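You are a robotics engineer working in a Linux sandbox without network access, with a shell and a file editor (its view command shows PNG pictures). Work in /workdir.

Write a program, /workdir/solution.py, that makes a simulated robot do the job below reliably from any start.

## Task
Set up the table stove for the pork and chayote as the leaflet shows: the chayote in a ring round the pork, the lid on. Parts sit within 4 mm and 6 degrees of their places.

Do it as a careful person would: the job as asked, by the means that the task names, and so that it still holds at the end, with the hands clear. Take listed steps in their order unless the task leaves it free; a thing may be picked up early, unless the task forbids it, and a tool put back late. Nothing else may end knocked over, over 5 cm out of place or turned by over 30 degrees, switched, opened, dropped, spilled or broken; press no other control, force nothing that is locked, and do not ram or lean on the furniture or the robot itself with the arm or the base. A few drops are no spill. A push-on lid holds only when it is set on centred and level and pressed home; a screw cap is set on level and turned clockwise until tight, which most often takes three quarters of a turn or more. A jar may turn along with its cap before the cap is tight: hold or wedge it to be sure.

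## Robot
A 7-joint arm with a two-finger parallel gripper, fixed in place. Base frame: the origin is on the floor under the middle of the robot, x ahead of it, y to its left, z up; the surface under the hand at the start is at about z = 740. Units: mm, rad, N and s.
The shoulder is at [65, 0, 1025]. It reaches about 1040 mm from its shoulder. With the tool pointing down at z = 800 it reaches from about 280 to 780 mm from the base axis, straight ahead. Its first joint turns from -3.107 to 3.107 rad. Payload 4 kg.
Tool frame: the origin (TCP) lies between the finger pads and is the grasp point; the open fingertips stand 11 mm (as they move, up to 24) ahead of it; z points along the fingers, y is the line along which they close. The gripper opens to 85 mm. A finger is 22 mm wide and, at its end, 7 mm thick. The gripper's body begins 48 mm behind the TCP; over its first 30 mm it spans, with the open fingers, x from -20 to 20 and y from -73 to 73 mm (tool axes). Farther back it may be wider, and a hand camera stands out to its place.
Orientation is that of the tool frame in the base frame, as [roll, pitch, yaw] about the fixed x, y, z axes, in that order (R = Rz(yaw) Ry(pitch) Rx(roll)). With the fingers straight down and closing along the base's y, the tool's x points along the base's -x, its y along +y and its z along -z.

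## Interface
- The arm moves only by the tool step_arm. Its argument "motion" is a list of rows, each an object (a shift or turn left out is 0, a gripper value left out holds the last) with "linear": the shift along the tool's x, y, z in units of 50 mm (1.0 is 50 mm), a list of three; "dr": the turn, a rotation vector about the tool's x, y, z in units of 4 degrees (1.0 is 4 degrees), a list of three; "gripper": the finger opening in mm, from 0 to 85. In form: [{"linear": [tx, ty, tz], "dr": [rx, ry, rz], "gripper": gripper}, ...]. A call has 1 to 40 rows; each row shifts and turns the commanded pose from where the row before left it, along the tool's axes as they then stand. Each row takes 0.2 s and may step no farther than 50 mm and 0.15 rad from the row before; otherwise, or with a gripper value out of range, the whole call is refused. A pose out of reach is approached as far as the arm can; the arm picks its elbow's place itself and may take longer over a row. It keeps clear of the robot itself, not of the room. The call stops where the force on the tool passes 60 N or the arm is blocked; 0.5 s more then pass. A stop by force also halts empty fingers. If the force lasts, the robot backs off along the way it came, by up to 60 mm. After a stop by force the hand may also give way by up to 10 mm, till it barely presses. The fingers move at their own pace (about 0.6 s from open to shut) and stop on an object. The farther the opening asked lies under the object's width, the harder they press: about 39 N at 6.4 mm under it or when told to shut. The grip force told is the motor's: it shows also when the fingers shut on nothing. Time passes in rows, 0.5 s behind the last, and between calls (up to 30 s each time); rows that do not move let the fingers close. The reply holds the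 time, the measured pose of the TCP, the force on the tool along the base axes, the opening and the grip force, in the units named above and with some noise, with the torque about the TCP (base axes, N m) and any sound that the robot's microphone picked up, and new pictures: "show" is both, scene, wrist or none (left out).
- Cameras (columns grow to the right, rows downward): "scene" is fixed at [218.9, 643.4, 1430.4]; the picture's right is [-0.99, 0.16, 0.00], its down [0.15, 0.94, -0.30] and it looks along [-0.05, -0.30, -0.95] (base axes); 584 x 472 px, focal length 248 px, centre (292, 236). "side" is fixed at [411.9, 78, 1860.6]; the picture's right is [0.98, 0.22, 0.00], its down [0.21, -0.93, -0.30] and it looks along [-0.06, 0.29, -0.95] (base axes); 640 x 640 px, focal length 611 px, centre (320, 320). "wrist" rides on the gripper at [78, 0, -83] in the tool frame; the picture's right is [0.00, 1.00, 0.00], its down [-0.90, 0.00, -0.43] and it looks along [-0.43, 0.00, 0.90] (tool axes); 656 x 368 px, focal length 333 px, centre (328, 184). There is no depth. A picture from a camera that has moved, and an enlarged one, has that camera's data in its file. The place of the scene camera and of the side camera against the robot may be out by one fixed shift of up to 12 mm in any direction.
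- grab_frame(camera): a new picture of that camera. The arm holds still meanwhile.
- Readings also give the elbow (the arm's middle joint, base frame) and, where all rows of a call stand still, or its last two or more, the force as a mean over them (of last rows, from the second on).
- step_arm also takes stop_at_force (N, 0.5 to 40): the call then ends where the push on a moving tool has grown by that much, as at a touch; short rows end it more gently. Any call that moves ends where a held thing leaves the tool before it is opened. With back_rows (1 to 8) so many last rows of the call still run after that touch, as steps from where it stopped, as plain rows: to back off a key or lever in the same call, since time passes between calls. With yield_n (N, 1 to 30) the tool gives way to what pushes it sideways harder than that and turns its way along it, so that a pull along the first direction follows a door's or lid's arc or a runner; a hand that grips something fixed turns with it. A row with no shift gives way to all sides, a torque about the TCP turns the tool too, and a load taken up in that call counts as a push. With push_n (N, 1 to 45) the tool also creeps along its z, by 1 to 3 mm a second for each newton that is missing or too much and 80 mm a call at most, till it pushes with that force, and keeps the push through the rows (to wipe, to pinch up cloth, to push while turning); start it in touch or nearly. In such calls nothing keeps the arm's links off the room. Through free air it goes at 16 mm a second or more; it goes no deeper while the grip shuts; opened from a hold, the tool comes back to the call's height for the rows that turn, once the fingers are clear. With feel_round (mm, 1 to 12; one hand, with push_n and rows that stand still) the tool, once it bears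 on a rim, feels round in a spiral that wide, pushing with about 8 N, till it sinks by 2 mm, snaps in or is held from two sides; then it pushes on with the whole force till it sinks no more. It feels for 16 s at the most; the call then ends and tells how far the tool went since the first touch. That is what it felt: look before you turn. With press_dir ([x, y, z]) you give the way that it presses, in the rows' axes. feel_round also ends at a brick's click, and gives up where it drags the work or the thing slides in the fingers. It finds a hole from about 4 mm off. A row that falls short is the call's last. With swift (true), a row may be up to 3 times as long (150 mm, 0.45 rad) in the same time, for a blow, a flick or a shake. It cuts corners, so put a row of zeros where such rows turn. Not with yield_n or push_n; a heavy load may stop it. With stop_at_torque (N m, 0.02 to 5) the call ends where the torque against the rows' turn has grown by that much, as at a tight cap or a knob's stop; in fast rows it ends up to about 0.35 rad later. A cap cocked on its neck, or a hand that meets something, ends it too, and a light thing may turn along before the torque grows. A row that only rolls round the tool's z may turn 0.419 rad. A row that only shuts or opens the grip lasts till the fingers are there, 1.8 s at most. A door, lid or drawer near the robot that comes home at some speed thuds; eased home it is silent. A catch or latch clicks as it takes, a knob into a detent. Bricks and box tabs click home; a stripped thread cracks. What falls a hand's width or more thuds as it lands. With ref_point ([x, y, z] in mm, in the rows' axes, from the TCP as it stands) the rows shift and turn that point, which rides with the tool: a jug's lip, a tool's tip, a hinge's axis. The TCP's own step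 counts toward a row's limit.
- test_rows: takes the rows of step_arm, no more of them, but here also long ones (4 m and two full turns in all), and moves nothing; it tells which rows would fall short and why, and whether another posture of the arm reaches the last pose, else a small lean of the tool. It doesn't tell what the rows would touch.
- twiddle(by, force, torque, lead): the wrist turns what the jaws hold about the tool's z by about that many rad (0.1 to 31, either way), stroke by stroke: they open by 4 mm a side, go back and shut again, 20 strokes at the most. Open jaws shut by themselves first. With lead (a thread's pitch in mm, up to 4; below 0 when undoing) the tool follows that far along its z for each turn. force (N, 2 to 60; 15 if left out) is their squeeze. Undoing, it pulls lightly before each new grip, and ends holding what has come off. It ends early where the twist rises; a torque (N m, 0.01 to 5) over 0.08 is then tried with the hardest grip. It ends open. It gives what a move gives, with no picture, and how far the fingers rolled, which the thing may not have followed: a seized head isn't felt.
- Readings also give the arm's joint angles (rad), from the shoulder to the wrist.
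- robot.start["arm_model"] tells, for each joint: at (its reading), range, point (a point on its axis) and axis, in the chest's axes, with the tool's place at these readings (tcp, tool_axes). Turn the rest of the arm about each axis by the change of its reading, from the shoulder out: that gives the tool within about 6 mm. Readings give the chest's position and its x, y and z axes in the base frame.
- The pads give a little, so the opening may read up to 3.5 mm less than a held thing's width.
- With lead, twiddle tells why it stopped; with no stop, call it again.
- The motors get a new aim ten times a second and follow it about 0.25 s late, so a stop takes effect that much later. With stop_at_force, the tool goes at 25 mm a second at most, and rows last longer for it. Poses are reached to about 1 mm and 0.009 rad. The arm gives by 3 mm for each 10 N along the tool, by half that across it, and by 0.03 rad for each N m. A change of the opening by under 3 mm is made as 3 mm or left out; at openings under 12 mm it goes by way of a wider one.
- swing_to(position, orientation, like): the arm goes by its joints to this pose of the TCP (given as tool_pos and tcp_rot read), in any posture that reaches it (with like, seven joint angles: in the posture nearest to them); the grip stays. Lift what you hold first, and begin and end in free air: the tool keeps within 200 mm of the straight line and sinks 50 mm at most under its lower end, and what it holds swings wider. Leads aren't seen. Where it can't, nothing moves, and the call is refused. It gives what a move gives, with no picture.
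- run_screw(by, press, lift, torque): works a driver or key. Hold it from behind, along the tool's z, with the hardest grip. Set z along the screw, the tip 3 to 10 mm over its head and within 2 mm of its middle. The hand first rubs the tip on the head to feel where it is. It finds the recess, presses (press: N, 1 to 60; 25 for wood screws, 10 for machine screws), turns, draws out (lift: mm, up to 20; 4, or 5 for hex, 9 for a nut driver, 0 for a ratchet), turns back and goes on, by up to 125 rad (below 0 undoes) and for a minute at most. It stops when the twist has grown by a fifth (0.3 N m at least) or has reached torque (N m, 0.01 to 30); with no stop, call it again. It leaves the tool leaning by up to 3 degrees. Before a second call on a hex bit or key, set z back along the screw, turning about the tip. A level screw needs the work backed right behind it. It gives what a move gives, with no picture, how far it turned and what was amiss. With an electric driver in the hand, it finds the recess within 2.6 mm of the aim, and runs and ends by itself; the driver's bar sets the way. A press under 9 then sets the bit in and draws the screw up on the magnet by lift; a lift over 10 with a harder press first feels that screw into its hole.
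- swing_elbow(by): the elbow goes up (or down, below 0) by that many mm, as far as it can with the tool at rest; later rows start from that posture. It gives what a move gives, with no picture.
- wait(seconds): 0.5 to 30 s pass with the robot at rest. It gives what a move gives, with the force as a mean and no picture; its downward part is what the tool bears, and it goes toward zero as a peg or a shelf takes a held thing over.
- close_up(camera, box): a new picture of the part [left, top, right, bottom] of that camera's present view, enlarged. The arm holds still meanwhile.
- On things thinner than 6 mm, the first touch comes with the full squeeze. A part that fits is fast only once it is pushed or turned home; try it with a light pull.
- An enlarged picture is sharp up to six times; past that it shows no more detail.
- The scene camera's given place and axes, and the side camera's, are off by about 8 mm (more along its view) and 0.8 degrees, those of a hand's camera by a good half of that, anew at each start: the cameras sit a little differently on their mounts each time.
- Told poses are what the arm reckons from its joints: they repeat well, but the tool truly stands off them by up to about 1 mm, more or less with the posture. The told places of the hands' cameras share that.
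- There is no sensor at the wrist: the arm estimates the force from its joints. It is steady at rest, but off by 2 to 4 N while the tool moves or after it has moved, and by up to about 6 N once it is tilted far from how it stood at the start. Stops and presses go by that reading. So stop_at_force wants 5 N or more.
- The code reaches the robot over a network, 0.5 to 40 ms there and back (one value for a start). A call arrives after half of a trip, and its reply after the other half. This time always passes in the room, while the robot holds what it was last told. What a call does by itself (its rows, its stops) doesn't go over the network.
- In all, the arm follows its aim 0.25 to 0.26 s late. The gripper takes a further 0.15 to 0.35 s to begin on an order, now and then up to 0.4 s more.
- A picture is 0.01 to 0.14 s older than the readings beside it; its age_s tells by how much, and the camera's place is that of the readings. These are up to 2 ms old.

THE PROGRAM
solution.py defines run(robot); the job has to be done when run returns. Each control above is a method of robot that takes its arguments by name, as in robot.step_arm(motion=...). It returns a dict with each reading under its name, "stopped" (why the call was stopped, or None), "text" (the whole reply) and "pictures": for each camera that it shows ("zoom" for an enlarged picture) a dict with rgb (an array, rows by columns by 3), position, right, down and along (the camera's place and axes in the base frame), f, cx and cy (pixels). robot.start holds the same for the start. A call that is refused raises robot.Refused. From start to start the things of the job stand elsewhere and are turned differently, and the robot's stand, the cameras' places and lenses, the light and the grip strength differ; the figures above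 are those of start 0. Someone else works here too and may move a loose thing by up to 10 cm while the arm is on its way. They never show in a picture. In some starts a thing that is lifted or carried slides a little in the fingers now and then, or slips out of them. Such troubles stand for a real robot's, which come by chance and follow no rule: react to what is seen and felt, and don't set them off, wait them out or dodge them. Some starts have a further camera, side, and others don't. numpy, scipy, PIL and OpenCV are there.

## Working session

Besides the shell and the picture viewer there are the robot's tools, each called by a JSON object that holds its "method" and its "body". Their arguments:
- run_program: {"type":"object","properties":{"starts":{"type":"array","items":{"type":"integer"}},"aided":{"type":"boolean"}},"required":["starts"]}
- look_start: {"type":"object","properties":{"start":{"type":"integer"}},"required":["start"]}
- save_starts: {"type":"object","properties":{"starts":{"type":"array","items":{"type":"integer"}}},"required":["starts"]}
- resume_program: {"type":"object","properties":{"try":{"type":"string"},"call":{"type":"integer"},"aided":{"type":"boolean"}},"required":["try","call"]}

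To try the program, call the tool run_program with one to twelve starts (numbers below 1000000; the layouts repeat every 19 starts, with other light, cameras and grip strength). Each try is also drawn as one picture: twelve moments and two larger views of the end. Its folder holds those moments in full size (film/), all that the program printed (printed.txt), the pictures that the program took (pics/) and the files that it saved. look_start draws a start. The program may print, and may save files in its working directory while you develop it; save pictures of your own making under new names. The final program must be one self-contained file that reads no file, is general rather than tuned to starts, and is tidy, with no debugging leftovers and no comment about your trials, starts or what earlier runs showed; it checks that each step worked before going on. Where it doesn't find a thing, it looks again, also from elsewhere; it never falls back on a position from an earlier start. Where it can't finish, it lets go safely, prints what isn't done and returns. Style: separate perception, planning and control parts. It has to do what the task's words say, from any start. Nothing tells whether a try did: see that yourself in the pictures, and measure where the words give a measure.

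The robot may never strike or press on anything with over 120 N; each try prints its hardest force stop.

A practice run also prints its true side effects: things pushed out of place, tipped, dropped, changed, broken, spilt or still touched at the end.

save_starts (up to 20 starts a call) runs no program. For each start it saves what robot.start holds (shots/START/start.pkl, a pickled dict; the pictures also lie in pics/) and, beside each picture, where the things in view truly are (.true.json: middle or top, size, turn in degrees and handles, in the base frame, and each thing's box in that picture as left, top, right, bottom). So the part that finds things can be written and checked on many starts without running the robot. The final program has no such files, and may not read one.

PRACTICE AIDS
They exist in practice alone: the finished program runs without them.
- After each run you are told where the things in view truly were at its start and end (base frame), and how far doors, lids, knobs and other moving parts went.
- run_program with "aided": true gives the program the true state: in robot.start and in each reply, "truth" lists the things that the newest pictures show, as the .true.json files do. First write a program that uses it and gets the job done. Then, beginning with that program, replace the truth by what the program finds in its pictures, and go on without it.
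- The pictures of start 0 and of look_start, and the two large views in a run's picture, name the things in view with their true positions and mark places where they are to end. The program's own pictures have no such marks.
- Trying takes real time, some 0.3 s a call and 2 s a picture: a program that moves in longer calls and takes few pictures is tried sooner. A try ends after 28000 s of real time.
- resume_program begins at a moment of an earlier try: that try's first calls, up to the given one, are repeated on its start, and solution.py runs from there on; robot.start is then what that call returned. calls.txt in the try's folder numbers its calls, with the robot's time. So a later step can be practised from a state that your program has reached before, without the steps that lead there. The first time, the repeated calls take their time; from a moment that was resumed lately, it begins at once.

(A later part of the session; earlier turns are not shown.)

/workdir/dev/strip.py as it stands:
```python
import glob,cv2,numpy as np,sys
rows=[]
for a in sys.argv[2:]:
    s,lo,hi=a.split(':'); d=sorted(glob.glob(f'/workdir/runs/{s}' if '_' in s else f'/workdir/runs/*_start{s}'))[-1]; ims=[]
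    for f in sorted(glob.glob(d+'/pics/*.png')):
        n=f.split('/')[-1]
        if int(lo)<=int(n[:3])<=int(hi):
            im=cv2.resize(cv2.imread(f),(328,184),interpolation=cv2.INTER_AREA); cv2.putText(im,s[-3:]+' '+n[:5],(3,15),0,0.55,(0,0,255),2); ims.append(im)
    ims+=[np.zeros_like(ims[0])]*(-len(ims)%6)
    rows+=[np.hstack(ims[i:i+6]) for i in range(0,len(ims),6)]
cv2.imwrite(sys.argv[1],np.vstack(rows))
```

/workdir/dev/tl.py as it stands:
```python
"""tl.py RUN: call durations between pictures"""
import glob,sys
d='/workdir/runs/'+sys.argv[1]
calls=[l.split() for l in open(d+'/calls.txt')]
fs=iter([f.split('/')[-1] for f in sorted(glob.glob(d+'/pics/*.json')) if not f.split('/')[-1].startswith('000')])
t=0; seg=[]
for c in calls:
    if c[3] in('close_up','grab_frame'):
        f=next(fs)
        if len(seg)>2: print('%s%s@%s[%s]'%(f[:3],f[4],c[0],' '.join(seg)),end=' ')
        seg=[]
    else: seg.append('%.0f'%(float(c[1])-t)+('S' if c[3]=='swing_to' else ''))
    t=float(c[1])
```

```bash
cd /workdir/dev; for s in 164 165 166 167 168 169 170 171 172 173 174 175; do echo "== $s"; cat ../runs/046_start$s/printed.txt | head -5; python tl.py 046_start$s; echo; done
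```

```text
== 164
The stove is set up; each part was measured in its place.
006w@4[7S 5 3S] 120w@98[2 2 6] 131z@108[3 2 2 1 1 2 2 2 4S] 155w@129[6 1 2] 161w@135[2 2 3] 169z@142[3 3 1 2 2 2] 186w@157[6 2 2] 194w@164[2 2 9 2] 201z@171[3 3 1 2 2 2] 218w@186[5 1 3] 224w@192[2 2 6] 232z@199[3 3 1 2 2 3] 255w@220[5 1 3] 261w@226[2 2 6] 269z@233[3 3 1 2 2 2] 294w@255[4 1 2] 300w@261[1 2 5] 307z@268[3 3 1 2 1 3] 331z@290[8 1 2] 337z@296[1 2 5] 344z@303[3 2 1 2 1 4] 360z@317[5 4 4S 1 3] 367z@323[2 2 8] 374z@330[3 2 1 2 1 5] 390z@344[4 5 1 3] 396z@350[1 2 5] 404z@357[3 2 1 2 1 2] 421z@373[9 5S 1 2] 429z@380[1 2 9 3] 436z@387[3 2 1 2 1 4] 453z@402[5 1 3] 459z@408[2 2 5] 466z@415[3 2 1 2 1 3] 483z@431[7 4S 1 2] 489z@437[1 2 8] 497z@444[3 2 1 2 1 4] 512z@459[5 1 2] 518z@465[2 2 5] 526z@472[3 2 1 2 1 3] 541z@487[6 1 2] 548z@493[2 2 7] 555z@500[3 2 1 2 1 3] 578z@522[6 1 2] 584z@528[1 2 6] 591z@535[3 2 1 2 1 2] 606z@550[4 1 2] 613z@556[1 2 5] 620z@563[3 2 1 2 1 4] 636z@578[19 1 2] 642z@584[2 2 6] 649z@591[3 2 1 2 1 3] 672w@613[3 1 2] 678w@619[2 2 6] 685z@626[3 3 1 2 1 2] 
== 165
The stove is set up; each part was measured in its place.
007w@4[6S 6 6S] 133w@108[2 2 5] 142z@116[3 3 2 2 2 2 5S] 157w@130[6 1 2] 165w@137[1 2 9 1] 173z@144[2 3 1 2 2 2] 188w@158[6 1 2] 195w@164[2 2 6] 202z@171[3 3 1 2 2 2] 226w@193[8 1 3] 233w@199[2 2 7] 242z@207[3 3 2 2 2 2 3S] 269w@231[4 1 2] 275w@237[2 2 4] 283z@244[3 3 2 2 1 2] 311z@269[1 4 5S 1 2] 317z@275[1 2 6] 324z@282[3 2 1 2 1 4] 343z@298[1 7 1 2] 351z@305[2 2 9 1] 358z@312[3 2 1 2 1 4] 375z@327[1 7 1 3] 381z@333[2 2 5] 390z@341[3 2 1 2 1 2 4S] 411z@362[2 2 2] 419z@369[3 2 1 2 1 2] 437z@386[8 1 2] 444z@393[1 2 8 2] 452z@400[3 2 2 2 1 3] 468z@416[5 1 2] 475z@422[2 2 5] 483z@430[3 2 1 2 1 3 6S] 501z@447[9 1 2] 508z@454[2 2 8 1] 516z@462[3 2 1 2 1 4 3S]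 535z@480[8 3S 1 2] 542z@486[1 2 5] 549z@493[3 2 1 2 1 5] 566z@510[8 1 3] 573z@516[1 2 7] 581z@524[3 2 1 2 2 3 3S] 607z@549[5 1 2] 613z@555[1 2 6] 621z@563[3 2 1 2 1 2 5S] 637z@578[6 1 3] 643z@584[1 2 8] 651z@592[3 2 1 2 1 4 3S] 668z@608[4 1 3] 674z@614[1 2 7] 681z@621[3 2 1 2 1 3] 706w@645[3 1 2] 712w@651[2 2 6] 719z@658[3 3 1 2 1 3] 
== 166
The stove is set up; each part was measured in its place.
122w@101[2 2 5] 130z@108[3 3 1 2 2 2] 146w@122[5 2 2] 153w@128[1 2 6] 160z@135[3 3 2 2 2 2] 177w@150[5 1 2] 184w@156[2 2 6] 191z@163[3 3 1 2 2 3] 215w@185[4 2 2] 222w@191[2 2 6] 231z@199[3 3 1 2 2 2 2S] 257w@223[5 1 2] 263w@229[2 2 5] 271z@236[3 3 2 2 1 3] 298z@261[4 1 3] 305z@267[1 2 7] 313z@275[3 2 1 2 1 4 4S] 329z@290[5 1 3] 336z@297[2 2 9 1] 345z@305[3 2 1 2 1 4 4S] 362z@321[4 1 2] 368z@327[2 2 5] 377z@335[3 2 1 2 1 2 4S] 395z@352[8 1 3] 403z@359[1 2 8 3] 410z@366[3 2 1 2 1 2] 426z@381[6 1 2] 432z@387[1 2 4] 439z@394[3 2 1 2 1 2] 457z@411[6 1 2] 463z@417[1 2 8] 472z@425[3 2 1 2 1 3 3S] 488z@441[6 4S 1 2] 495z@447[2 2 5] 502z@454[3 2 1 2 1 2] 517z@469[7 1 2] 524z@475[2 2 8] 532z@483[3 2 1 2 1 2 5S] 555z@505[6 1 2] 561z@511[1 2 7] 568z@518[3 2 1 2 1 2] 582z@532[6 1 2] 590z@539[1 2 8 1] 598z@547[3 2 1 2 1 4 4S] 613z@562[3 1 2] 620z@568[1 2 5] 627z@575[3 2 1 2 2 3] 642z@590[4 1 2] 648z@596[1 2 5] 655z@603[3 2 1 2 2 3] 678w@625[3 1 2] 684w@631[2 2 6] 691z@638[3 3 1 2 1 2] 
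== 167
The stove is set up; each part was measured in its place.
129w@106[2 2 5] 136z@113[3 3 1 2 2 2] 152w@127[3 1 2] 159w@133[1 2 7] 196w@167[2 1 1 1 1 2 2 2 2 1 2 1 1 2 1 1 2 1 1 2 1 1 2 1 1 2 1 1 1 1 2 1 6] 223w@192[2 2 2] 230z@199[3 3 1 2 2 2] 246w@214[5 1 2] 253w@220[2 2 6] 261z@227[3 3 1 2 2 3] 283w@248[6 2 2] 290w@254[2 2 6] 297z@261[3 3 1 2 2 2] 321w@283[3 1 2] 327w@289[2 2 5] 335z@296[3 3 1 2 1 3] 359z@319[6 1 2] 365z@325[1 2 6] 373z@332[3 2 1 2 1 2] 388z@346[5 1 2] 394z@352[1 2 8] 401z@359[3 2 1 2 1 4] 417z@374[7 1 3] 424z@380[1 2 6] 431z@387[3 2 1 2 1 3] 452z@407[1 2 2] 459z@414[3 2 2 2 1 2] 474z@428[9 1 2] 481z@435[2 2 8 2] 489z@442[3 2 1 2 1 2] 504z@457[5 1 2] 511z@463[2 2 4] 518z@470[3 2 1 2 1 4] 533z@485[8 1 2] 540z@491[2 2 8] 547z@498[3 2 1 2 1 3] 564z@514[8 1 2] 572z@522[1 2 9 8 1] 579z@529[3 2 1 2 1 6] 597z@545[3 1 2] 603z@551[2 2 4] 611z@559[3 2 1 2 2 4 5S] 627z@574[5 1 3] 634z@581[1 2 8 2] 641z@588[3 2 1 2 2 4] 661z@607[1 2 7] 668z@614[3 2 1 2 1 5] 689z@634[5 1 2] 695z@640[1 2 6] 703z@648[3 2 1 2 1 2 4S] 718z@663[4 1 2] 725z@669[1 2 5] 732z@676[3 2 1 2 1 3] 748z@692[5 1 2] 754z@698[1 2 5] 761z@705[3 2 1 2 1 3] 784w@727[3 1 2] 790w@733[2 2 6] 797z@740[3 3 1 2 1 3] 
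== 168
The stove is set up; each part was measured in its place.
115w@96[2 2 6] 123z@103[3 3 1 2 2 2] 140w@118[4 1 2] 147w@124[1 2 5] 155z@131[3 3 2 2 2 2] 173w@147[7 8S 1 2] 181w@154[2 2 9 2] 188z@161[3 3 1 2 2 2] 215w@185[6 1 2] 222w@191[2 2 6] 229z@198[3 3 1 2 2 2] 258w@225[7 1 2] 265w@231[2 2 8] 272z@238[3 3 2 2 1 2] 281w@246[4 1 2] 287w@252[2 2 3] 295z@259[3 3 3 2 1 2] 316z@279[7 1 3] 322z@285[2 2 6] 331z@293[3 2 1 2 1 2 4S] 347z@308[7 1 3] 353z@314[1 2 6] 361z@321[3 2 2 2 1 4] 377z@336[11 1 2] 383z@342[1 2 8] 390z@349[3 2 1 2 1 2] 405z@363[11 1 3] 413z@370[2 2 9 3] 420z@377[3 2 1 2 1 3] 436z@392[7 1 2] 442z@398[2 2 5] 449z@405[3 2 1 2 2 4] 464z@419[8 1 3] 471z@426[2 2 9 1] 478z@433[3 2 1 2 1 2] 494z@448[8 1 3] 500z@454[2 2 5] 508z@461[3 2 1 2 1 5] 522z@475[8 1 2] 528z@481[2 2 7] 536z@488[3 2 1 2 1 3] 559z@510[6 1 2] 565z@516[2 2 7] 572z@523[3 2 1 2 1 3] 587z@538[4 1 3] 594z@544[1 2 9] 601z@551[3 2 1 2 1 4] 616z@566[3 1 2] 622z@572[2 2 6] 630z@579[3 2 1 2 1 3] 651w@600[3 1 2] 657w@606[2 2 6] 666z@614[3 3 2 2 1 2 4S] 
== 169
The stove is set up; each part was measured in its place.
123w@101[2 2 6] 132z@109[3 3 1 2 2 2 4S] 148w@124[4 1 2] 155w@130[1 2 5] 163z@137[3 3 1 2 2 2] 179w@152[4 1 2] 186w@158[1 2 6] 194z@165[3 3 1 2 2 3] 219w@187[4 2 2] 227w@194[2 2 8 2] 234z@201[3 3 1 2 2 3] 256w@221[4 1 2] 262w@227[2 2 5] 269z@234[3 3 2 2 1 2] 292z@255[5 1 3] 298z@261[2 2 9] 306z@268[3 2 1 2 1 4] 324z@285[7 5S 1 2] 332z@292[1 2 8 4] 339z@299[3 2 1 2 1 3] 356z@315[6 1 2] 362z@321[1 2 5] 371z@329[3 2 2 2 1 3 4S] 388z@344[7 1 2] 395z@351[2 2 9 2] 403z@358[3 2 2 2 1 3] 420z@374[6 5S 1 2] 426z@380[2 2 5] 433z@387[3 2 1 2 1 2] 450z@403[7 1 2] 456z@409[2 2 6] 464z@416[3 2 1 2 1 2] 480z@432[6 6S 1 2] 487z@438[1 2 5] 494z@445[3 2 1 2 1 3] 509z@460[10 1 2] 516z@466[1 2 7] 523z@473[3 2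 2 2 1 4] 546z@495[5 1 3] 552z@501[1 2 6] 559z@508[3 2 1 2 1 2] 575z@523[6 1 2] 582z@530[1 2 8 1] 589z@537[3 2 1 2 1 4] 604z@552[4 1 2] 611z@558[1 2 8] 618z@565[3 2 1 2 1 5] 640w@586[4 1 2] 645z@590[2 2 2] 690w@634[2 2 6] 697z@641[3 3 2 2 1 2] 
== 170
The stove is set up; each part was measured in its place.
126w@102[2 2 5] 135z@110[3 3 1 2 2 2 4S] 152w@125[4 1 2] 159w@131[2 2 5] 168z@139[3 3 1 2 2 2 4S] 184w@154[5 1 2] 191w@160[2 2 6] 198z@167[3 3 1 2 2 2] 222w@189[4 2 3] 233w@199[2 2 2 1 2 1 2] 260w@224[2 2 6] 268z@232[3 3 1 2 2 2 4S] 294w@256[4 1 2] 301w@262[2 2 5] 308z@269[3 3 2 2 1 2] 312z@273[2 5S 1S] 336z@295[4 1 2] 343z@301[1 2 7] 351z@309[3 2 1 2 1 3 5S] 370z@327[5 3S 1 2] 378z@334[2 2 8 1] 385z@341[3 2 1 2 1 4] 401z@356[7 1 2] 407z@362[1 2 4] 416z@370[3 2 1 2 1 3 4S] 434z@387[7 1 2] 441z@394[1 2 9 3] 448z@401[3 2 1 2 1 3] 465z@417[9 3S 2] 471z@423[2 2 4] 479z@430[3 2 1 2 1 6] 497z@447[1 5 4S 1 2] 505z@454[1 2 8 5] 512z@461[3 2 2 2 1 3] 531z@479[8 3S 1 2] 537z@485[1 2 5] 544z@492[3 2 1 2 1 4] 562z@509[4 2S 1 2] 569z@516[2 2 8 2] 576z@523[3 2 1 2 1 5] 600z@546[5 1 2] 606z@552[1 2 6] 613z@559[3 2 1 2 1 2] 629z@574[6 1 2] 636z@581[1 2 8 1] 644z@589[3 2 1 2 1 4 3S] 661z@605[3 1 3] 667z@611[1 2 5] 674z@618[3 2 1 2 1 3] 698w@641[3 1 2] 704w@647[3 2 6] 711z@654[3 3 2 2 1 2] 
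== 171
The stove is set up; each part was measured in its place.
137w@112[2 2 5] 146z@120[3 3 2 2 2 2 4S] 163w@135[4 1 2] 170w@141[2 2 6] 177z@148[3 3 1 2 2 2] 194w@163[6 1 2] 200w@169[2 2 5] 208z@176[3 3 1 2 2 2] 233w@199[6 2 2] 240w@205[2 2 6] 247z@212[3 3 1 2 2 3] 272z@235[6 1 2] 280z@242[1 2 8 1] 287z@249[3 2 1 2 2 10] 297w@257[5 1 2] 303w@263[2 2 4] 310z@270[3 3 3 2 1 3] 335z@293[5 1 2] 341z@299[1 2 6] 349z@306[3 2 1 2 2 4] 367z@323[7 1 3] 375z@330[1 2 9 4] 382z@337[3 2 2 2 1 3] 399z@353[5 1 3] 405z@359[1 2 5] 413z@367[3 2 1 2 1 3 5S] 432z@384[8 1 3] 439z@391[1 2 8 2] 447z@399[3 2 1 2 1 3 3S] 464z@415[7 1 2] 470z@421[1 2 8] 477z@428[3 2 1 2 1 2] 495z@445[7 1 3] 502z@451[2 2 8] 510z@459[3 2 1 2 1 3 3S] 531z@480[1 2 2] 539z@487[3 2 1 2 1 3] 555z@503[8 1 2] 562z@509[1 2 4] 569z@516[3 2 1 2 2 5] 585z@532[7 1 3] 592z@538[1 2 6] 600z@546[3 2 2 2 1 2 3S] 623z@569[4 1 2] 630z@575[2 2 5] 638z@583[3 2 1 2 1 2 4S] 653z@598[3 1 2] 659z@604[2 2 5] 668z@612[3 2 1 2 1 4 4S] 683z@627[2 1 2] 689z@633[1 2 8] 696z@640[3 2 1 2 1 5] 720w@663[3 1 2] 726w@669[2 2 6] 734z@677[3 3 1 2 1 2 5S] 
== 172
The stove is set up; each part was measured in its place.
114w@94[2 2 5] 122z@101[3 3 1 2 2 2] 139w@116[6 1 2] 146w@122[1 2 9] 154z@129[2 3 1 2 2 2] 169w@143[6 1 2] 176w@149[2 2 5] 184z@156[3 3 1 2 2 2] 207w@177[6 2 3] 213w@183[2 2 6] 221z@190[3 3 1 2 2 2] 245w@212[4 1 2] 252w@218[1 3 5] 259z@225[3 3 2 2 1 2] 280z@245[7 1 3] 287z@251[2 2 6] 295z@259[3 2 1 2 1 2 4S] 312z@274[7 1 3] 319z@280[2 2 9] 326z@287[3 2 1 2 1 4] 341z@301[6 1 2] 347z@307[2 2 5] 354z@314[3 2 2 2 1 2] 372z@330[9 5S 1 2] 379z@337[2 2 9 2] 387z@344[3 2 1 2 1 3] 404z@360[6 1 3] 410z@366[1 2 4] 418z@374[3 2 2 2 1 3 4S] 436z@391[8 4S 1 2] 444z@398[2 2 9 1] 451z@405[3 2 1 2 1 2] 469z@422[6 5S 1 2] 475z@428[2 2 5] 482z@435[3 2 1 2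 1 2] 499z@451[8 4S 1 2] 505z@457[1 2 7] 512z@464[3 2 2 2 1 3] 534z@485[5 1 2] 540z@491[1 2 6] 548z@499[3 2 1 2 1 2 4S] 563z@513[7 1 2] 569z@519[2 2 8] 576z@526[3 2 1 2 1 4] 593z@542[5 1 2] 599z@548[1 2 6] 606z@555[3 2 1 2 1 3] 629w@577[3 1 2] 635w@583[2 2 6] 642z@590[3 3 1 2 1 2] 
== 173
The stove is set up; each part was measured in its place.
007w@4[6S 5 6S] 118w@97[2 2 6] 126z@104[3 3 1 2 2 2] 144w@119[3 1 2] 151w@125[2 2 6] 158z@132[2 3 1 2 2 2] 175w@147[5 1 2] 182w@153[2 2 6] 189z@160[3 3 1 2 2 3] 212w@181[4 2 2] 219w@187[2 2 6] 226z@194[3 3 1 2 2 2] 249z@215[6 1 2] 257z@222[2 2 9 2] 264z@229[2 2 1 2 2 7] 273w@237[4 1 2] 279w@243[2 2 5] 331z@292[3 3 1 2 1 1 2 2 1 2 2 1 2 2 1 2 2 1 2 2 1 2 2 1 1 2 1 2 2 1 2 2 1 2 2 1 2 2 1 2 2 5 3 1 2 2 2 4] 361w@320[5 1 2] 367w@326[2 2 5] 375z@333[3 3 2 2 1 2] 398z@355[2 4S 1 2] 404z@361[1 2 8] 412z@368[3 2 1 2 1 4] 427z@383[5 4S 1 3] 435z@390[1 2 9 1] 442z@397[3 2 1 2 1 3] 463z@417[4 1 3] 469z@423[1 2 5] 476z@430[3 2 1 2 1 2] 491z@444[10 1 2] 498z@451[2 2 8 2] 505z@458[3 2 1 2 1 2] 520z@472[5 1 2] 526z@478[2 2 5] 534z@485[3 2 1 2 1 2] 548z@499[8 1 2] 555z@506[1 2 9 4] 563z@513[3 2 1 2 1 5] 578z@528[4 1 2] 584z@534[1 2 2] 591z@541[3 2 1 2 1 3] 606z@555[8 1 3] 612z@561[1 2 5] 619z@568[3 2 1 2 1 5] 635z@583[6 1 2] 641z@589[1 2 5] 648z@596[3 2 1 2 1 5] 670z@617[5 1 3] 676z@623[1 2 6] 683z@630[3 2 1 2 2 2] 699z@645[4 1 2] 706z@652[1 2 8 1] 713z@659[3 2 1 2 1 4] 727z@673[4 1 2] 734z@679[1 2 4] 741z@686[3 2 1 2 2 3] 761w@706[3 1 2] 767w@712[2 2 6] 774z@719[3 3 1 2 1 2] 
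== 174
The stove is set up; each part was measured in its place.
125w@103[2 2 5] 132z@110[3 3 1 2 2 2] 151w@126[4 1 2] 158w@132[2 2 5] 165z@139[3 3 1 2 2 2] 182w@154[5 1 2] 186z@158[2 2 2] 209w@179[2 2 6] 217z@186[3 3 1 2 2 2] 240w@207[4 2 2] 246w@213[2 2 7] 254z@220[3 3 1 2 2 2] 276w@241[4 1 2] 282w@247[2 2 5] 290z@254[3 3 2 2 1 3] 311z@274[7 1 2] 317z@280[1 2 7] 325z@287[3 2 1 2 1 2] 341z@302[6 1 2] 347z@308[1 2 8] 355z@315[3 2 1 2 1 4] 372z@331[7 1 2] 378z@337[1 2 5] 387z@345[3 2 1 2 1 3 4S] 405z@362[7 5S 1 3] 412z@369[2 2 9 3] 420z@376[3 2 1 2 1 2] 437z@392[6 1 2] 443z@398[1 2 5] 451z@406[3 2 1 2 1 2 4S] 466z@420[8 1 2] 472z@426[1 2 8] 479z@433[3 2 1 2 1 2] 494z@447[7 1 3] 500z@453[1 2 5] 507z@460[3 2 1 2 1 3] 524z@476[5 1 2] 530z@482[1 2 7] 537z@489[3 2 1 2 1 5] 560z@511[5 1 2] 566z@517[1 2 7] 574z@524[3 2 1 2 1 2] 590z@540[6 1 3] 597z@547[2 2 9 1] 605z@554[3 2 1 2 1 4] 619z@568[4 1 2] 625z@574[1 2 5] 632z@581[3 2 1 2 1 3] 655w@603[3 1 2] 661w@609[1 2 6] 668z@616[3 3 1 2 1 2] 
== 175
The stove is set up; each part was measured in its place.
070z@55[1 1 6S] 120w@98[6 3S 2] 127w@104[2 2 5] 135z@111[3 3 1 2 2 2] 153w@127[4 1 2] 160w@133[1 2 5] 167z@140[3 3 1 2 2 2] 184w@155[4 1 3] 188z@159[2 2 2] 222w@190[2 2 5] 229z@197[3 3 1 2 2 2] 252w@218[4 1 2] 258w@224[2 2 7] 267z@232[3 3 1 2 2 2 2S] 291w@254[5 1 2] 297w@260[2 2 5] 305z@267[3 3 2 2 1 2] 309z@271[3 5S 1S] 330z@291[4 1 2] 337z@297[1 2 6] 344z@304[3 2 1 2 1 2] 356z@315[1 5S 1S] 364z@323[6 4S 1 2] 371z@329[2 2 5] 378z@336[3 2 1 2 1 4] 394z@350[1 7 1 2] 400z@356[2 2 5] 409z@364[3 2 1 2 1 3 4S] 428z@381[1 9 2S 1 3] 435z@388[2 2 8 2] 444z@396[3 2 1 2 1 3 2S] 459z@411[6 5S 1 3] 466z@417[2 2 4] 473z@424[3 2 1 2 2 4] 491z@441[8 3S 1 2] 498z@448[2 2 9 1] 506z@456[3 2 1 2 1 3 2S] 523z@472[8 3S 2 2] 529z@478[1 2 6] 537z@485[3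 2 1 2 1 5] 555z@503[8 3S 1 3] 562z@509[2 2 7] 570z@517[3 2 1 2 1 4 2S] 593z@539[5 1 2] 599z@545[2 2 7] 607z@553[3 2 1 2 1 2 4S] 622z@568[4 1 3] 629z@574[1 2 5] 637z@582[3 2 1 2 2 4 3S] 653z@598[3 4S 1 3] 660z@604[1 2 8] 667z@611[3 2 1 2 1 5] 691w@635[3 1 2] 698w@641[2 2 6] 706z@649[3 3 2 2 1 2 3S] 
```

```bash
cd /workdir; wc solution.py; ls runs/046_start164; sed -n 1,60p solution.py; grep -n "^def \|^class \|^# ---\|^# ===" solution.py
```

```text
 2091 11192 93601 solution.py
calls.txt
film
film.png
pics
printed.txt
solution.py
"""Sets up the table stove as its leaflet shows.

Cartridge, cover, pan support, burner head, pan, eight chayote pieces in a ring, three pork
pieces inside it, lid. Each part is found with the hand camera, fitted with a model of its
outline, picked, checked in the hand, set down and measured again in its place.

Sections: geometry, models, perception, planning, control, job.
Lengths are in mm and angles in degrees unless a name says otherwise; a pose is a 4 x 4 matrix.
"""
from contextlib import suppress
from dataclasses import dataclass, field
from functools import cached_property, lru_cache
from itertools import product

import cv2
import numpy as np
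from numpy.linalg import inv, norm
from scipy import fft, ndimage
from scipy.spatial import ConvexHull
from scipy.spatial.transform import Rotation


# ======================================================================================
# Geometry
# ======================================================================================

def frame(axes, origin):
    pose = np.eye(4)
    pose[:3, :3], pose[:3, 3] = axes, origin
    return pose


def shift(x=0.0, y=0.0, z=0.0):
    return frame(np.eye(3), (x, y, z))


def turn(x=0.0, y=0.0, z=0.0):
    """The turn by a rotation vector."""
    return frame(cv2.Rodrigues(np.radians([x, y, z]))[0], 0)


def upright(x, y, z, yaw=0.0):
    return shift(x, y, z) @ turn(z=yaw)


def apply(pose, points):
    return np.asarray(points, float) @ pose[:3, :3].T + pose[:3, 3]


def nudged(pose, step):
    """The pose after a step (shift, rotation vector) along its own axes."""
    return pose @ shift(*step[:3]) @ turn(*step[3:])


def step_between(start, end):
    change = inv(start) @ end
    return np.r_[change[:3, 3], Rotation.from_matrix(change[:3, :3]).as_rotvec(degrees=True)]


def levers(pose, hinges):
23:# ======================================================================================
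25:# ======================================================================================
27:def frame(axes, origin):
33:def shift(x=0.0, y=0.0, z=0.0):
37:def turn(x=0.0, y=0.0, z=0.0):
42:def upright(x, y, z, yaw=0.0):
46:def apply(pose, points):
50:def nudged(pose, step):
55:def step_between(start, end):
60:def levers(pose, hinges):
66:def apart(a, b):
72:def tilt(pose):
76:def heading(vector):
80:def wrapped(angle):
84:def ramp(value, zero, one):
88:def box(x0, x1, y0, y1, z0, z1):
92:def bevelled_box(x0, x1, y0, y1, z0, z1, bevel):
97:def rectangle(x0, x1, y0, y1, z):
101:def circle(radius, z, x=0.0, sides=48):
106:def lathe(profile, x=0.0, sides=32):
110:def grid(xs, ys, z):
114:class Body:
151:class Outline:
179:# ======================================================================================
181:# ======================================================================================
188:class Colour:
195:class Kind:
224:def stove_kind():
237:def cartridge_kind():
249:def cover_kind():
259:def support_kind():
269:def burner_kind():
276:def pan_kind():
289:def lid_kind():
297:def leaflet_kind():
303:def food_kind(name, corners, colour):
329:def ring(kind, radius, angles):
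352:def fingertip(gap):
358:def fingers(gap):
376:# ======================================================================================
378:# ======================================================================================
388:class Thing:
427:class Calibration:
452:class View:
525:def sample(image, pixels, border=cv2.BORDER_REPLICATE):
529:class EdgeMatch:
579:def match_edges(kind, pose, views, reach, others):
592:def normal_equations(matches, pose, reach):
604:def fit(kind, guess, views, reaches=NEAR, others=(), spread=(20, 20, 10, 8, 8, 20)):
623:def calibrate(things, views, reaches):
643:def colour_share(kind, pose, views):
653:class TopView:
685:def peaks(score, spacing, count):
692:def rough_poses(kind, views, middle, radius, floor):
730:def poses_near(kind, pose, views):
737:def best_fit(kind, guesses, views, others, plausible=lambda pose, share: True, lead=0.0):
748:def levelled(kind, pose, share, views, others):
758:def is_free(kind, pose, others):
764:def find_part(kind, views, middle, radius, floors, seat, others):
786:def find_leaflet(stove, views, others):
800:def rocked(kind, pose, views, others):
811:def measure_part(thing, views, others):
822:def glimpse(thing, view, others):
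835:def food_spots(kind, views, middle, radius, floor):
843:class Silhouettes:
887:def distinct(poses, count):
899:def find_food(kind, views, spot, others):
916:def measure_food(piece, views, others):
927:# ======================================================================================
929:# ======================================================================================
937:def wrist(tool):
942:def lean_and_yaw(tool):
949:def wrist_twist(tool):
953:def posture(tool, swivel=0.0):
970:def strain(tool):
983:def way(start, end, pace, swivel, twist=0.0):
996:def raised(tool, height):
1005:def viewpoint(target, beyond, left, yaw=0.0, height=OVERHEAD):
1022:class Scene:
1091:class Grasp:
1108:def rigid_grasps(seats, width, openings, pitches=PITCHES):
1121:def food_grasps(kind, middle, closings, depths):
1140:def grasps_of(kind):
1171:class Plan:
1186:def corridor(tool, length):
1192:def threshold(scene, thing, tool, length):
1201:def hand_corners(gap):
1205:def hand_bottom(tool, gap):
1209:def crowding(poses, gap, obstacles, least_room=0.3):
1222:def taking_cost(scene, thing, grasp, obstacles):
1242:def leaning_cost(tool):
1247:def working_strain(tool):
1251:def putting_cost(put, grasp, obstacles, least_room=0.3):
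1256:def nearby(points, pose):
1260:def plan_transfer(scene, thing, goals):
1287:def settled_hold(kind, grasp, gripped, seen):
1300:def plan_put(scene, thing, hold, grasp, goals, planned):
1315:def carrying_way(scene, thing, hold, start, end):
1333:def equivalent_goals(kind, goal):
1348:def staging_spots(scene, thing):
1364:def staging_goals(scene, thing):
1385:def misfit(thing, goal):
1399:# ======================================================================================
1401:# ======================================================================================
1403:class Blocked(Exception):
1407:class Slipped(Exception):
1411:class Moved(Exception):
1415:class Unfinished(Exception):
1419:class Arm:
1551:class Eyes:
1765:class Hand:
1880:# ======================================================================================
1882:# ======================================================================================
1890:class Place:
1897:class Job:
2082:def run(robot):
```

```bash
cd /workdir/dev; python strip.py /tmp/a.png 046_start167:150:165 046_start167:194:205 046_start167:220:232 046_start168:256:297; python strip.py /tmp/b.png 046_start169:638:655 046_start170:220:243 046_start171:270:314; python strip.py /tmp/c.png 046_start173:246:282 046_start173:329:340 046_start174:180:192 046_start175:182:194; sed -n 1765,2091p ../solution.py
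```

```text
class Hand:
    """Carries out a planned transfer, checking each stage."""

    def __init__(self, arm, eyes, scene):
        self.arm, self.eyes, self.scene = arm, eyes, scene

    def transfer(self, plan):
        """Tells whether the part was set down at the goal; if not, it is back where it lay."""
        thing, source = plan.thing, plan.thing.pose
        thing.failed_grasps.append(plan.grasp)
        self._pick(plan)
        take, hold = self.arm.pose, inv(self.arm.pose) @ source
        lifted = corridor(take, plan.retreat)[0]
        way_out = [] if plan.is_hop else [threshold(self.scene, thing, take, plan.retreat)]
        with suppress(Blocked):
            self.arm.move(lifted, *way_out, pace=12)
            self._carry(plan, hold, plan.put, APPROACH)
            if self._place(plan, hold):
                thing.failed_grasps.clear()
                return True

        self._carry(plan, hold, take, plan.retreat)
        self.arm.creep(lifted)
        self.arm.creep(take)
        thing.pose = source
        self._release(plan.grasp, plan.retreat)
        return False

    def _pick(self, plan):
        arm, thing, grasp = self.arm, plan.thing, plan.grasp
        before = plan.take @ shift(z=-plan.retreat)
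        arm.travel(raised(before, OVERHEAD))
        arm.open(grasp.opening)
        arm.move(before, plan.take @ shift(z=-APPROACH), pace=30)
        self._confirm(thing, grasp)
        if not arm.creep(plan.take) and not arm.is_at(plan.take, 1.5):
            raise Blocked("the fingers met something")
        self._confirm(thing, grasp)
        arm.close(grasp.closing)
        if not arm.holding or abs(arm.gap - grasp.width) > 5:
            arm.open(grasp.opening)
            raise Blocked("the fingers missed the part")

    def _confirm(self, thing, grasp):
        """Checks that the spot to be gripped is where it was measured."""
        view = self.eyes.snap_ahead(thing)
        seen = glimpse(thing, view, self.scene.others(thing))
        if seen is None:
            raise Moved
        drift = (apply(seen, grasp.spot) - apply(thing.pose, grasp.spot)) @ view.camera[:3, :3]
        if norm(drift * (1, 1, 0.3)) > 2 + len(thing.failed_grasps):
            raise Moved

    def _place(self, plan, hold):
        """Looks how the part sits in the hand, and sets it down accordingly."""
        thing = plan.thing
        thing.pose = self.arm.pose @ hold
        seen = glimpse(thing, self.eyes.snap_ahead(thing), self.scene.others(thing))
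        if seen is None:
            return False
        hold = settled_hold(thing.kind, plan.grasp, hold, inv(self.arm.pose) @ seen)
        put = plan_put(self.scene, thing, hold, plan.grasp, plan.goals, plan.put)
        if put is None or not self._set_down(thing, put):
            return False
        thing.pose = self.arm.pose @ hold
        self._release(plan.grasp, APPROACH)
        return True

    def _carry(self, plan, hold, put, way_in):
        if not plan.is_hop:
            above = threshold(self.scene, plan.thing, put, way_in)
            poses = carrying_way(self.scene, plan.thing, hold, self.arm.pose, above)
            self.arm.move(*poses, pace=25)

    def _set_down(self, thing, put):
        """Food goes down to its height; a rigid part till it sits, feeling about if it catches."""
        arm = self.arm
        arm.creep(corridor(put, APPROACH)[0])
        if thing.kind.soft:
            return arm.creep(put) or arm.is_at(put, 3.0)
        overshoot = 2 if thing.kind is PAN else 7       # the pan would tip rather than push back
        for offset in np.vstack([(0, 0, 0), circle(1.5, 0, sides=5), circle(3, 0, sides=8)]):
            spot = shift(*offset) @ put
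            if offset.any():
                arm.move(shift(z=4) @ arm.pose, raised(spot, arm.pose[2, 3] + 4), pace=4)
            touched = not arm.creep(shift(z=-overshoot) @ spot, force=8, pace=2.5,
                                    touch_zone=overshoot + 1.2)
            height = arm.pose[2, 3] - put[2, 3]
            if height < 2.8:
                return touched or height > -4.5
        return False

    def _release(self, grasp, retreat):
        self.arm.open(grasp.release)
        self.withdraw(retreat)

    def withdraw(self, retreat=APPROACH):
        """Backs out along the fingers, then up."""
        arm = self.arm
        if arm.pose[2, 3] < OVERHEAD - 10:
            with suppress(Blocked):
                arm.move(arm.pose @ shift(z=-retreat), pace=12)
            with suppress(Blocked):
                arm.move(raised(arm.pose, OVERHEAD), pace=35)

    def let_go(self):
        """Lowers what is held till it touches something, opens and backs out."""
        arm = self.arm
        if arm.holding:
            with suppress(Slipped):
                arm.creep(shift(z=TABLE + 25 - arm.pose[2, 3]) @ arm.pose, force=6)
            arm.open(min(85, arm.gap + 10))
        self.withdraw()


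# ======================================================================================
# Job
# ======================================================================================

AIM, LIMIT = (2.4, 3.6), (3.6, 5.4)     # distance and angle: worth another go, and still right
PAN_AIM = (2.0, 1.6)                    # the food's places hang on the pan's
GOES, ROUNDS = 3, 14                    # for one place: tries at the aim, and tries in all


@dataclass(eq=False)
class Place:
    kind: Kind
    pose: np.ndarray    # in the stove's frame
    goes: int = 0
    rounds: int = 0


class Job:
    def __init__(self, robot):
        self.arm, self.scene = Arm(robot), Scene()
        self.eyes = Eyes(self.arm, self.scene)
        self.hand = Hand(self.arm, self.eyes, self.scene)
        self.places = [Place(kind, pose) for kind, poses in STEPS for pose in poses]
        self.open_places = list(self.places)

    def run(self):
        """Works through the leaflet till each place is measured to be right."""
        ahead = apply(upright(*SHOULDER[:2], TABLE, heading(wrist(self.arm.pose))), (600, 0, 0))
        with suppress(Blocked):
            self.arm.swing(viewpoint(ahead, 0, 0, height=TABLE + 380))
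        self.eyes.survey()
        while place := self._next_place():
            if place.kind is PAN and not place.rounds:
                self._clear_food_from_hob()
            place.rounds += 1
            if place.rounds > ROUNDS:
                raise Unfinished(f"a {place.kind.name} would not go into its place")
            self._work_on(place)
            if place.kind is LID and not self._is_right(place):
                self._uncover_dish()
            if all(self._is_right(other) for other in self.places if other.kind is place.kind):
                self._review(place.kind)

    def _review(self, finished):
        """After a step, measures again the parts of other steps that nothing holds in place."""
        for thing in self.scene.all(COVER, LID):
            if thing.placed and thing.kind is not finished:
                self._inspect(thing)

    def _goal(self, place):
        """A place in the base frame; in the pan, halfway between the pan's and the stove's."""
        base = self.scene.stove.pose
        for pan in self.scene.all(PAN):
            if pan.placed and (place.kind.soft or place.kind is LID):
                offset = step_between(base @ PAN_PLACE, pan.pose) * (0.5, 0.5, 0, 0, 0, 0.5)
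                base = nudged(base @ PAN_PLACE, offset) @ inv(PAN_PLACE)
        return base @ place.pose

    def _occupant(self, place):
        """The part that lies at the place, well or badly."""
        goal = self._goal(place)
        near = [thing for thing in self.scene.all(place.kind) if misfit(thing, goal)[0] < 20]
        return min(near, key=lambda thing: misfit(thing, goal), default=None)

    def _is_right(self, place):
        """Once a part has met the aim, or had its goes, it only has to keep the limit."""
        thing = self._occupant(place)
        aim = PAN_AIM if place.kind is PAN else AIM
        allowed = aim if place.goes < GOES else LIMIT
        if thing and thing.placed and np.less(misfit(thing, self._goal(place)), allowed).all():
            place.goes = GOES
            return True
        return False

    def _next_place(self):
        """The leaflet's first open step; within it, parts that lie badly come first."""
        self.open_places = [place for place in self.places if not self._is_right(place)]
        step = [place for place in self.open_places if place.kind is self.open_places[0].kind]
        return min(step, key=lambda place: self._occupant(place) is None, default=None)

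    def _work_on(self, place):
        """Brings a part to the place, or first moves what hinders that."""
        goal, occupant = self._goal(place), self._occupant(place)
        goals = equivalent_goals(place.kind, goal)
        thing = occupant or self._handiest(place.kind, goals)
        thing.placed = thing is occupant
        strays = [other for other in self.scene.in_the_way(thing, goal) if self._is_spare(other)]
        if strays:
            if self._inspect(strays[0]):
                self._stage(strays[0])
        elif self._inspect(thing) and not self._is_right(place):
            plan = plan_transfer(self.scene, thing, goals)
            if plan:
                place.goes += self._execute(plan, True)
            elif occupant and place.goes < GOES:
                place.goes = GOES
            else:
                self._stage(thing)

    def _is_spare(self, thing):
        return all(self._occupant(place) is not thing
                   for place in self.places if place.kind is thing.kind)

    def _handiest(self, kind, goals):
        """Of the parts without a place, one that has fallen into the pan, else an easy one."""
        if not any(map(self._is_spare, self.scene.all(kind))):
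            self.eyes.search(kind)
        spare = list(filter(self._is_spare, self.scene.all(kind)))
        if not spare:
            raise Unfinished(f"a {kind.name} was not found")
        spare = [thing for thing in spare if norm(thing.origin - self.scene.hob) < 105] or spare
        best, least = spare[0], np.inf
        for thing in sorted(spare, key=lambda t: tilt(t.pose) // 5) if len(spare) > 1 else ():
            plan = plan_transfer(self.scene, thing, goals)
            if plan and plan.cost < least:
                best, least = thing, plan.cost
            if least < 6:
                break
        return best

    def _stage(self, thing):
        """Sets the part, or food that is in its way, down on a free spot."""
        neighbours = [piece for piece in self.scene.all(CHAYOTE, PORK)
                      if piece is not thing and thing.distance(piece.origin) < 45]
        for mover in [thing] + sorted(neighbours, key=lambda piece: thing.distance(piece.origin)):
            plan = plan_transfer(self.scene, mover, staging_goals(self.scene, mover))
            if plan:
                self._execute(plan, False)
                return

    def _clear_food_from_hob(self):
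        """Moves food aside that the hand could not reach once the pan is on."""
        pan = Thing(PAN, self.scene.stove.pose @ PAN_PLACE)
        later = Scene()
        for piece in self.scene.all(CHAYOTE, PORK):
            later.things = [thing for thing in self.scene.things if thing.kind is not PAN] + [pan]
            later.level_spots = self.scene.level_spots
            goals = equivalent_goals(piece.kind, later.stove.pose @ dict(STEPS)[piece.kind][0])
            if (piece in later.things and pan.distance(piece.origin + (0, 0, 140)) < 70
                    and not plan_transfer(later, piece, goals) and self._inspect(piece)):
                plan = plan_transfer(self.scene, piece, staging_goals(later, piece))
                if plan:
                    self._execute(plan, False)

    def _uncover_dish(self):
        """Takes a lid that lies badly off the pan, and measures the dish again."""
        def on_pan(lid):
            offset = lid.origin - self.scene.hob
            return norm(offset[:2]) < 150 and offset[2] > 0

        for lid in self.scene.all(LID):
            if on_pan(lid) and self._inspect(lid):
                self._stage(lid)
            if not on_pan(lid):
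                self.eyes.inspect_dish()

    def _inspect(self, thing):
        """Measures a part; if it is gone, looks for it and returns False."""
        last_seen = thing.origin
        if self.eyes.inspect(thing):
            return True
        if self.scene.lacks(thing.kind):
            self.eyes.search(thing.kind, last_seen)
        return False

    def _execute(self, plan, onto_stove):
        """Runs a transfer and measures what came of it; tells whether the part was set down."""
        thing, source = plan.thing, plan.thing.pose
        try:
            done = self.hand.transfer(plan)
        except Slipped:
            self.scene.vacate(thing.kind, source)
            self._recover(plan)
            return False
        except (Blocked, Moved):
            self.hand.let_go()
            return False
        if not done:
            self.eyes.inspect_stove()
            return False
        self.scene.vacate(thing.kind, source)
        thing.placed = onto_stove
        if onto_stove and not thing.kind.soft:
            self._inspect(thing)
        covered = thing.kind is LID or any(lid.placed for lid in self.scene.all(LID))
        if not covered and any(piece.placed for piece in self.scene.all(CHAYOTE, PORK)):
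            self.eyes.inspect_dish()
        return True

    def _recover(self, plan):
        """Finds a part that has slipped, and measures again what it may have shifted."""
        kind, last_seen = plan.thing.kind, self.arm.pose[:3, 3]
        self.arm.open(plan.grasp.opening)
        self.hand.withdraw()
        self.scene.things.remove(plan.thing)
        self.eyes.search(kind, last_seen)
        for other in self.scene.all(CARTRIDGE, COVER, SUPPORT, BURNER):
            exposed = other.placed and other.distance(last_seen) < 250 and self.scene.is_bare(other)
            if exposed and not kind.soft:
                self._inspect(other)


def run(robot):
    job = Job(robot)
    try:
        job.run()
    except (Unfinished, Blocked, robot.Refused) as reason:
        job.hand.let_go()
        names = dict.fromkeys(place.kind.name for place in job.open_places)
        print(f"Not done: {', '.join(names)} ({reason}).")
    else:
        print("The stove is set up; each part was measured in its place.")
```

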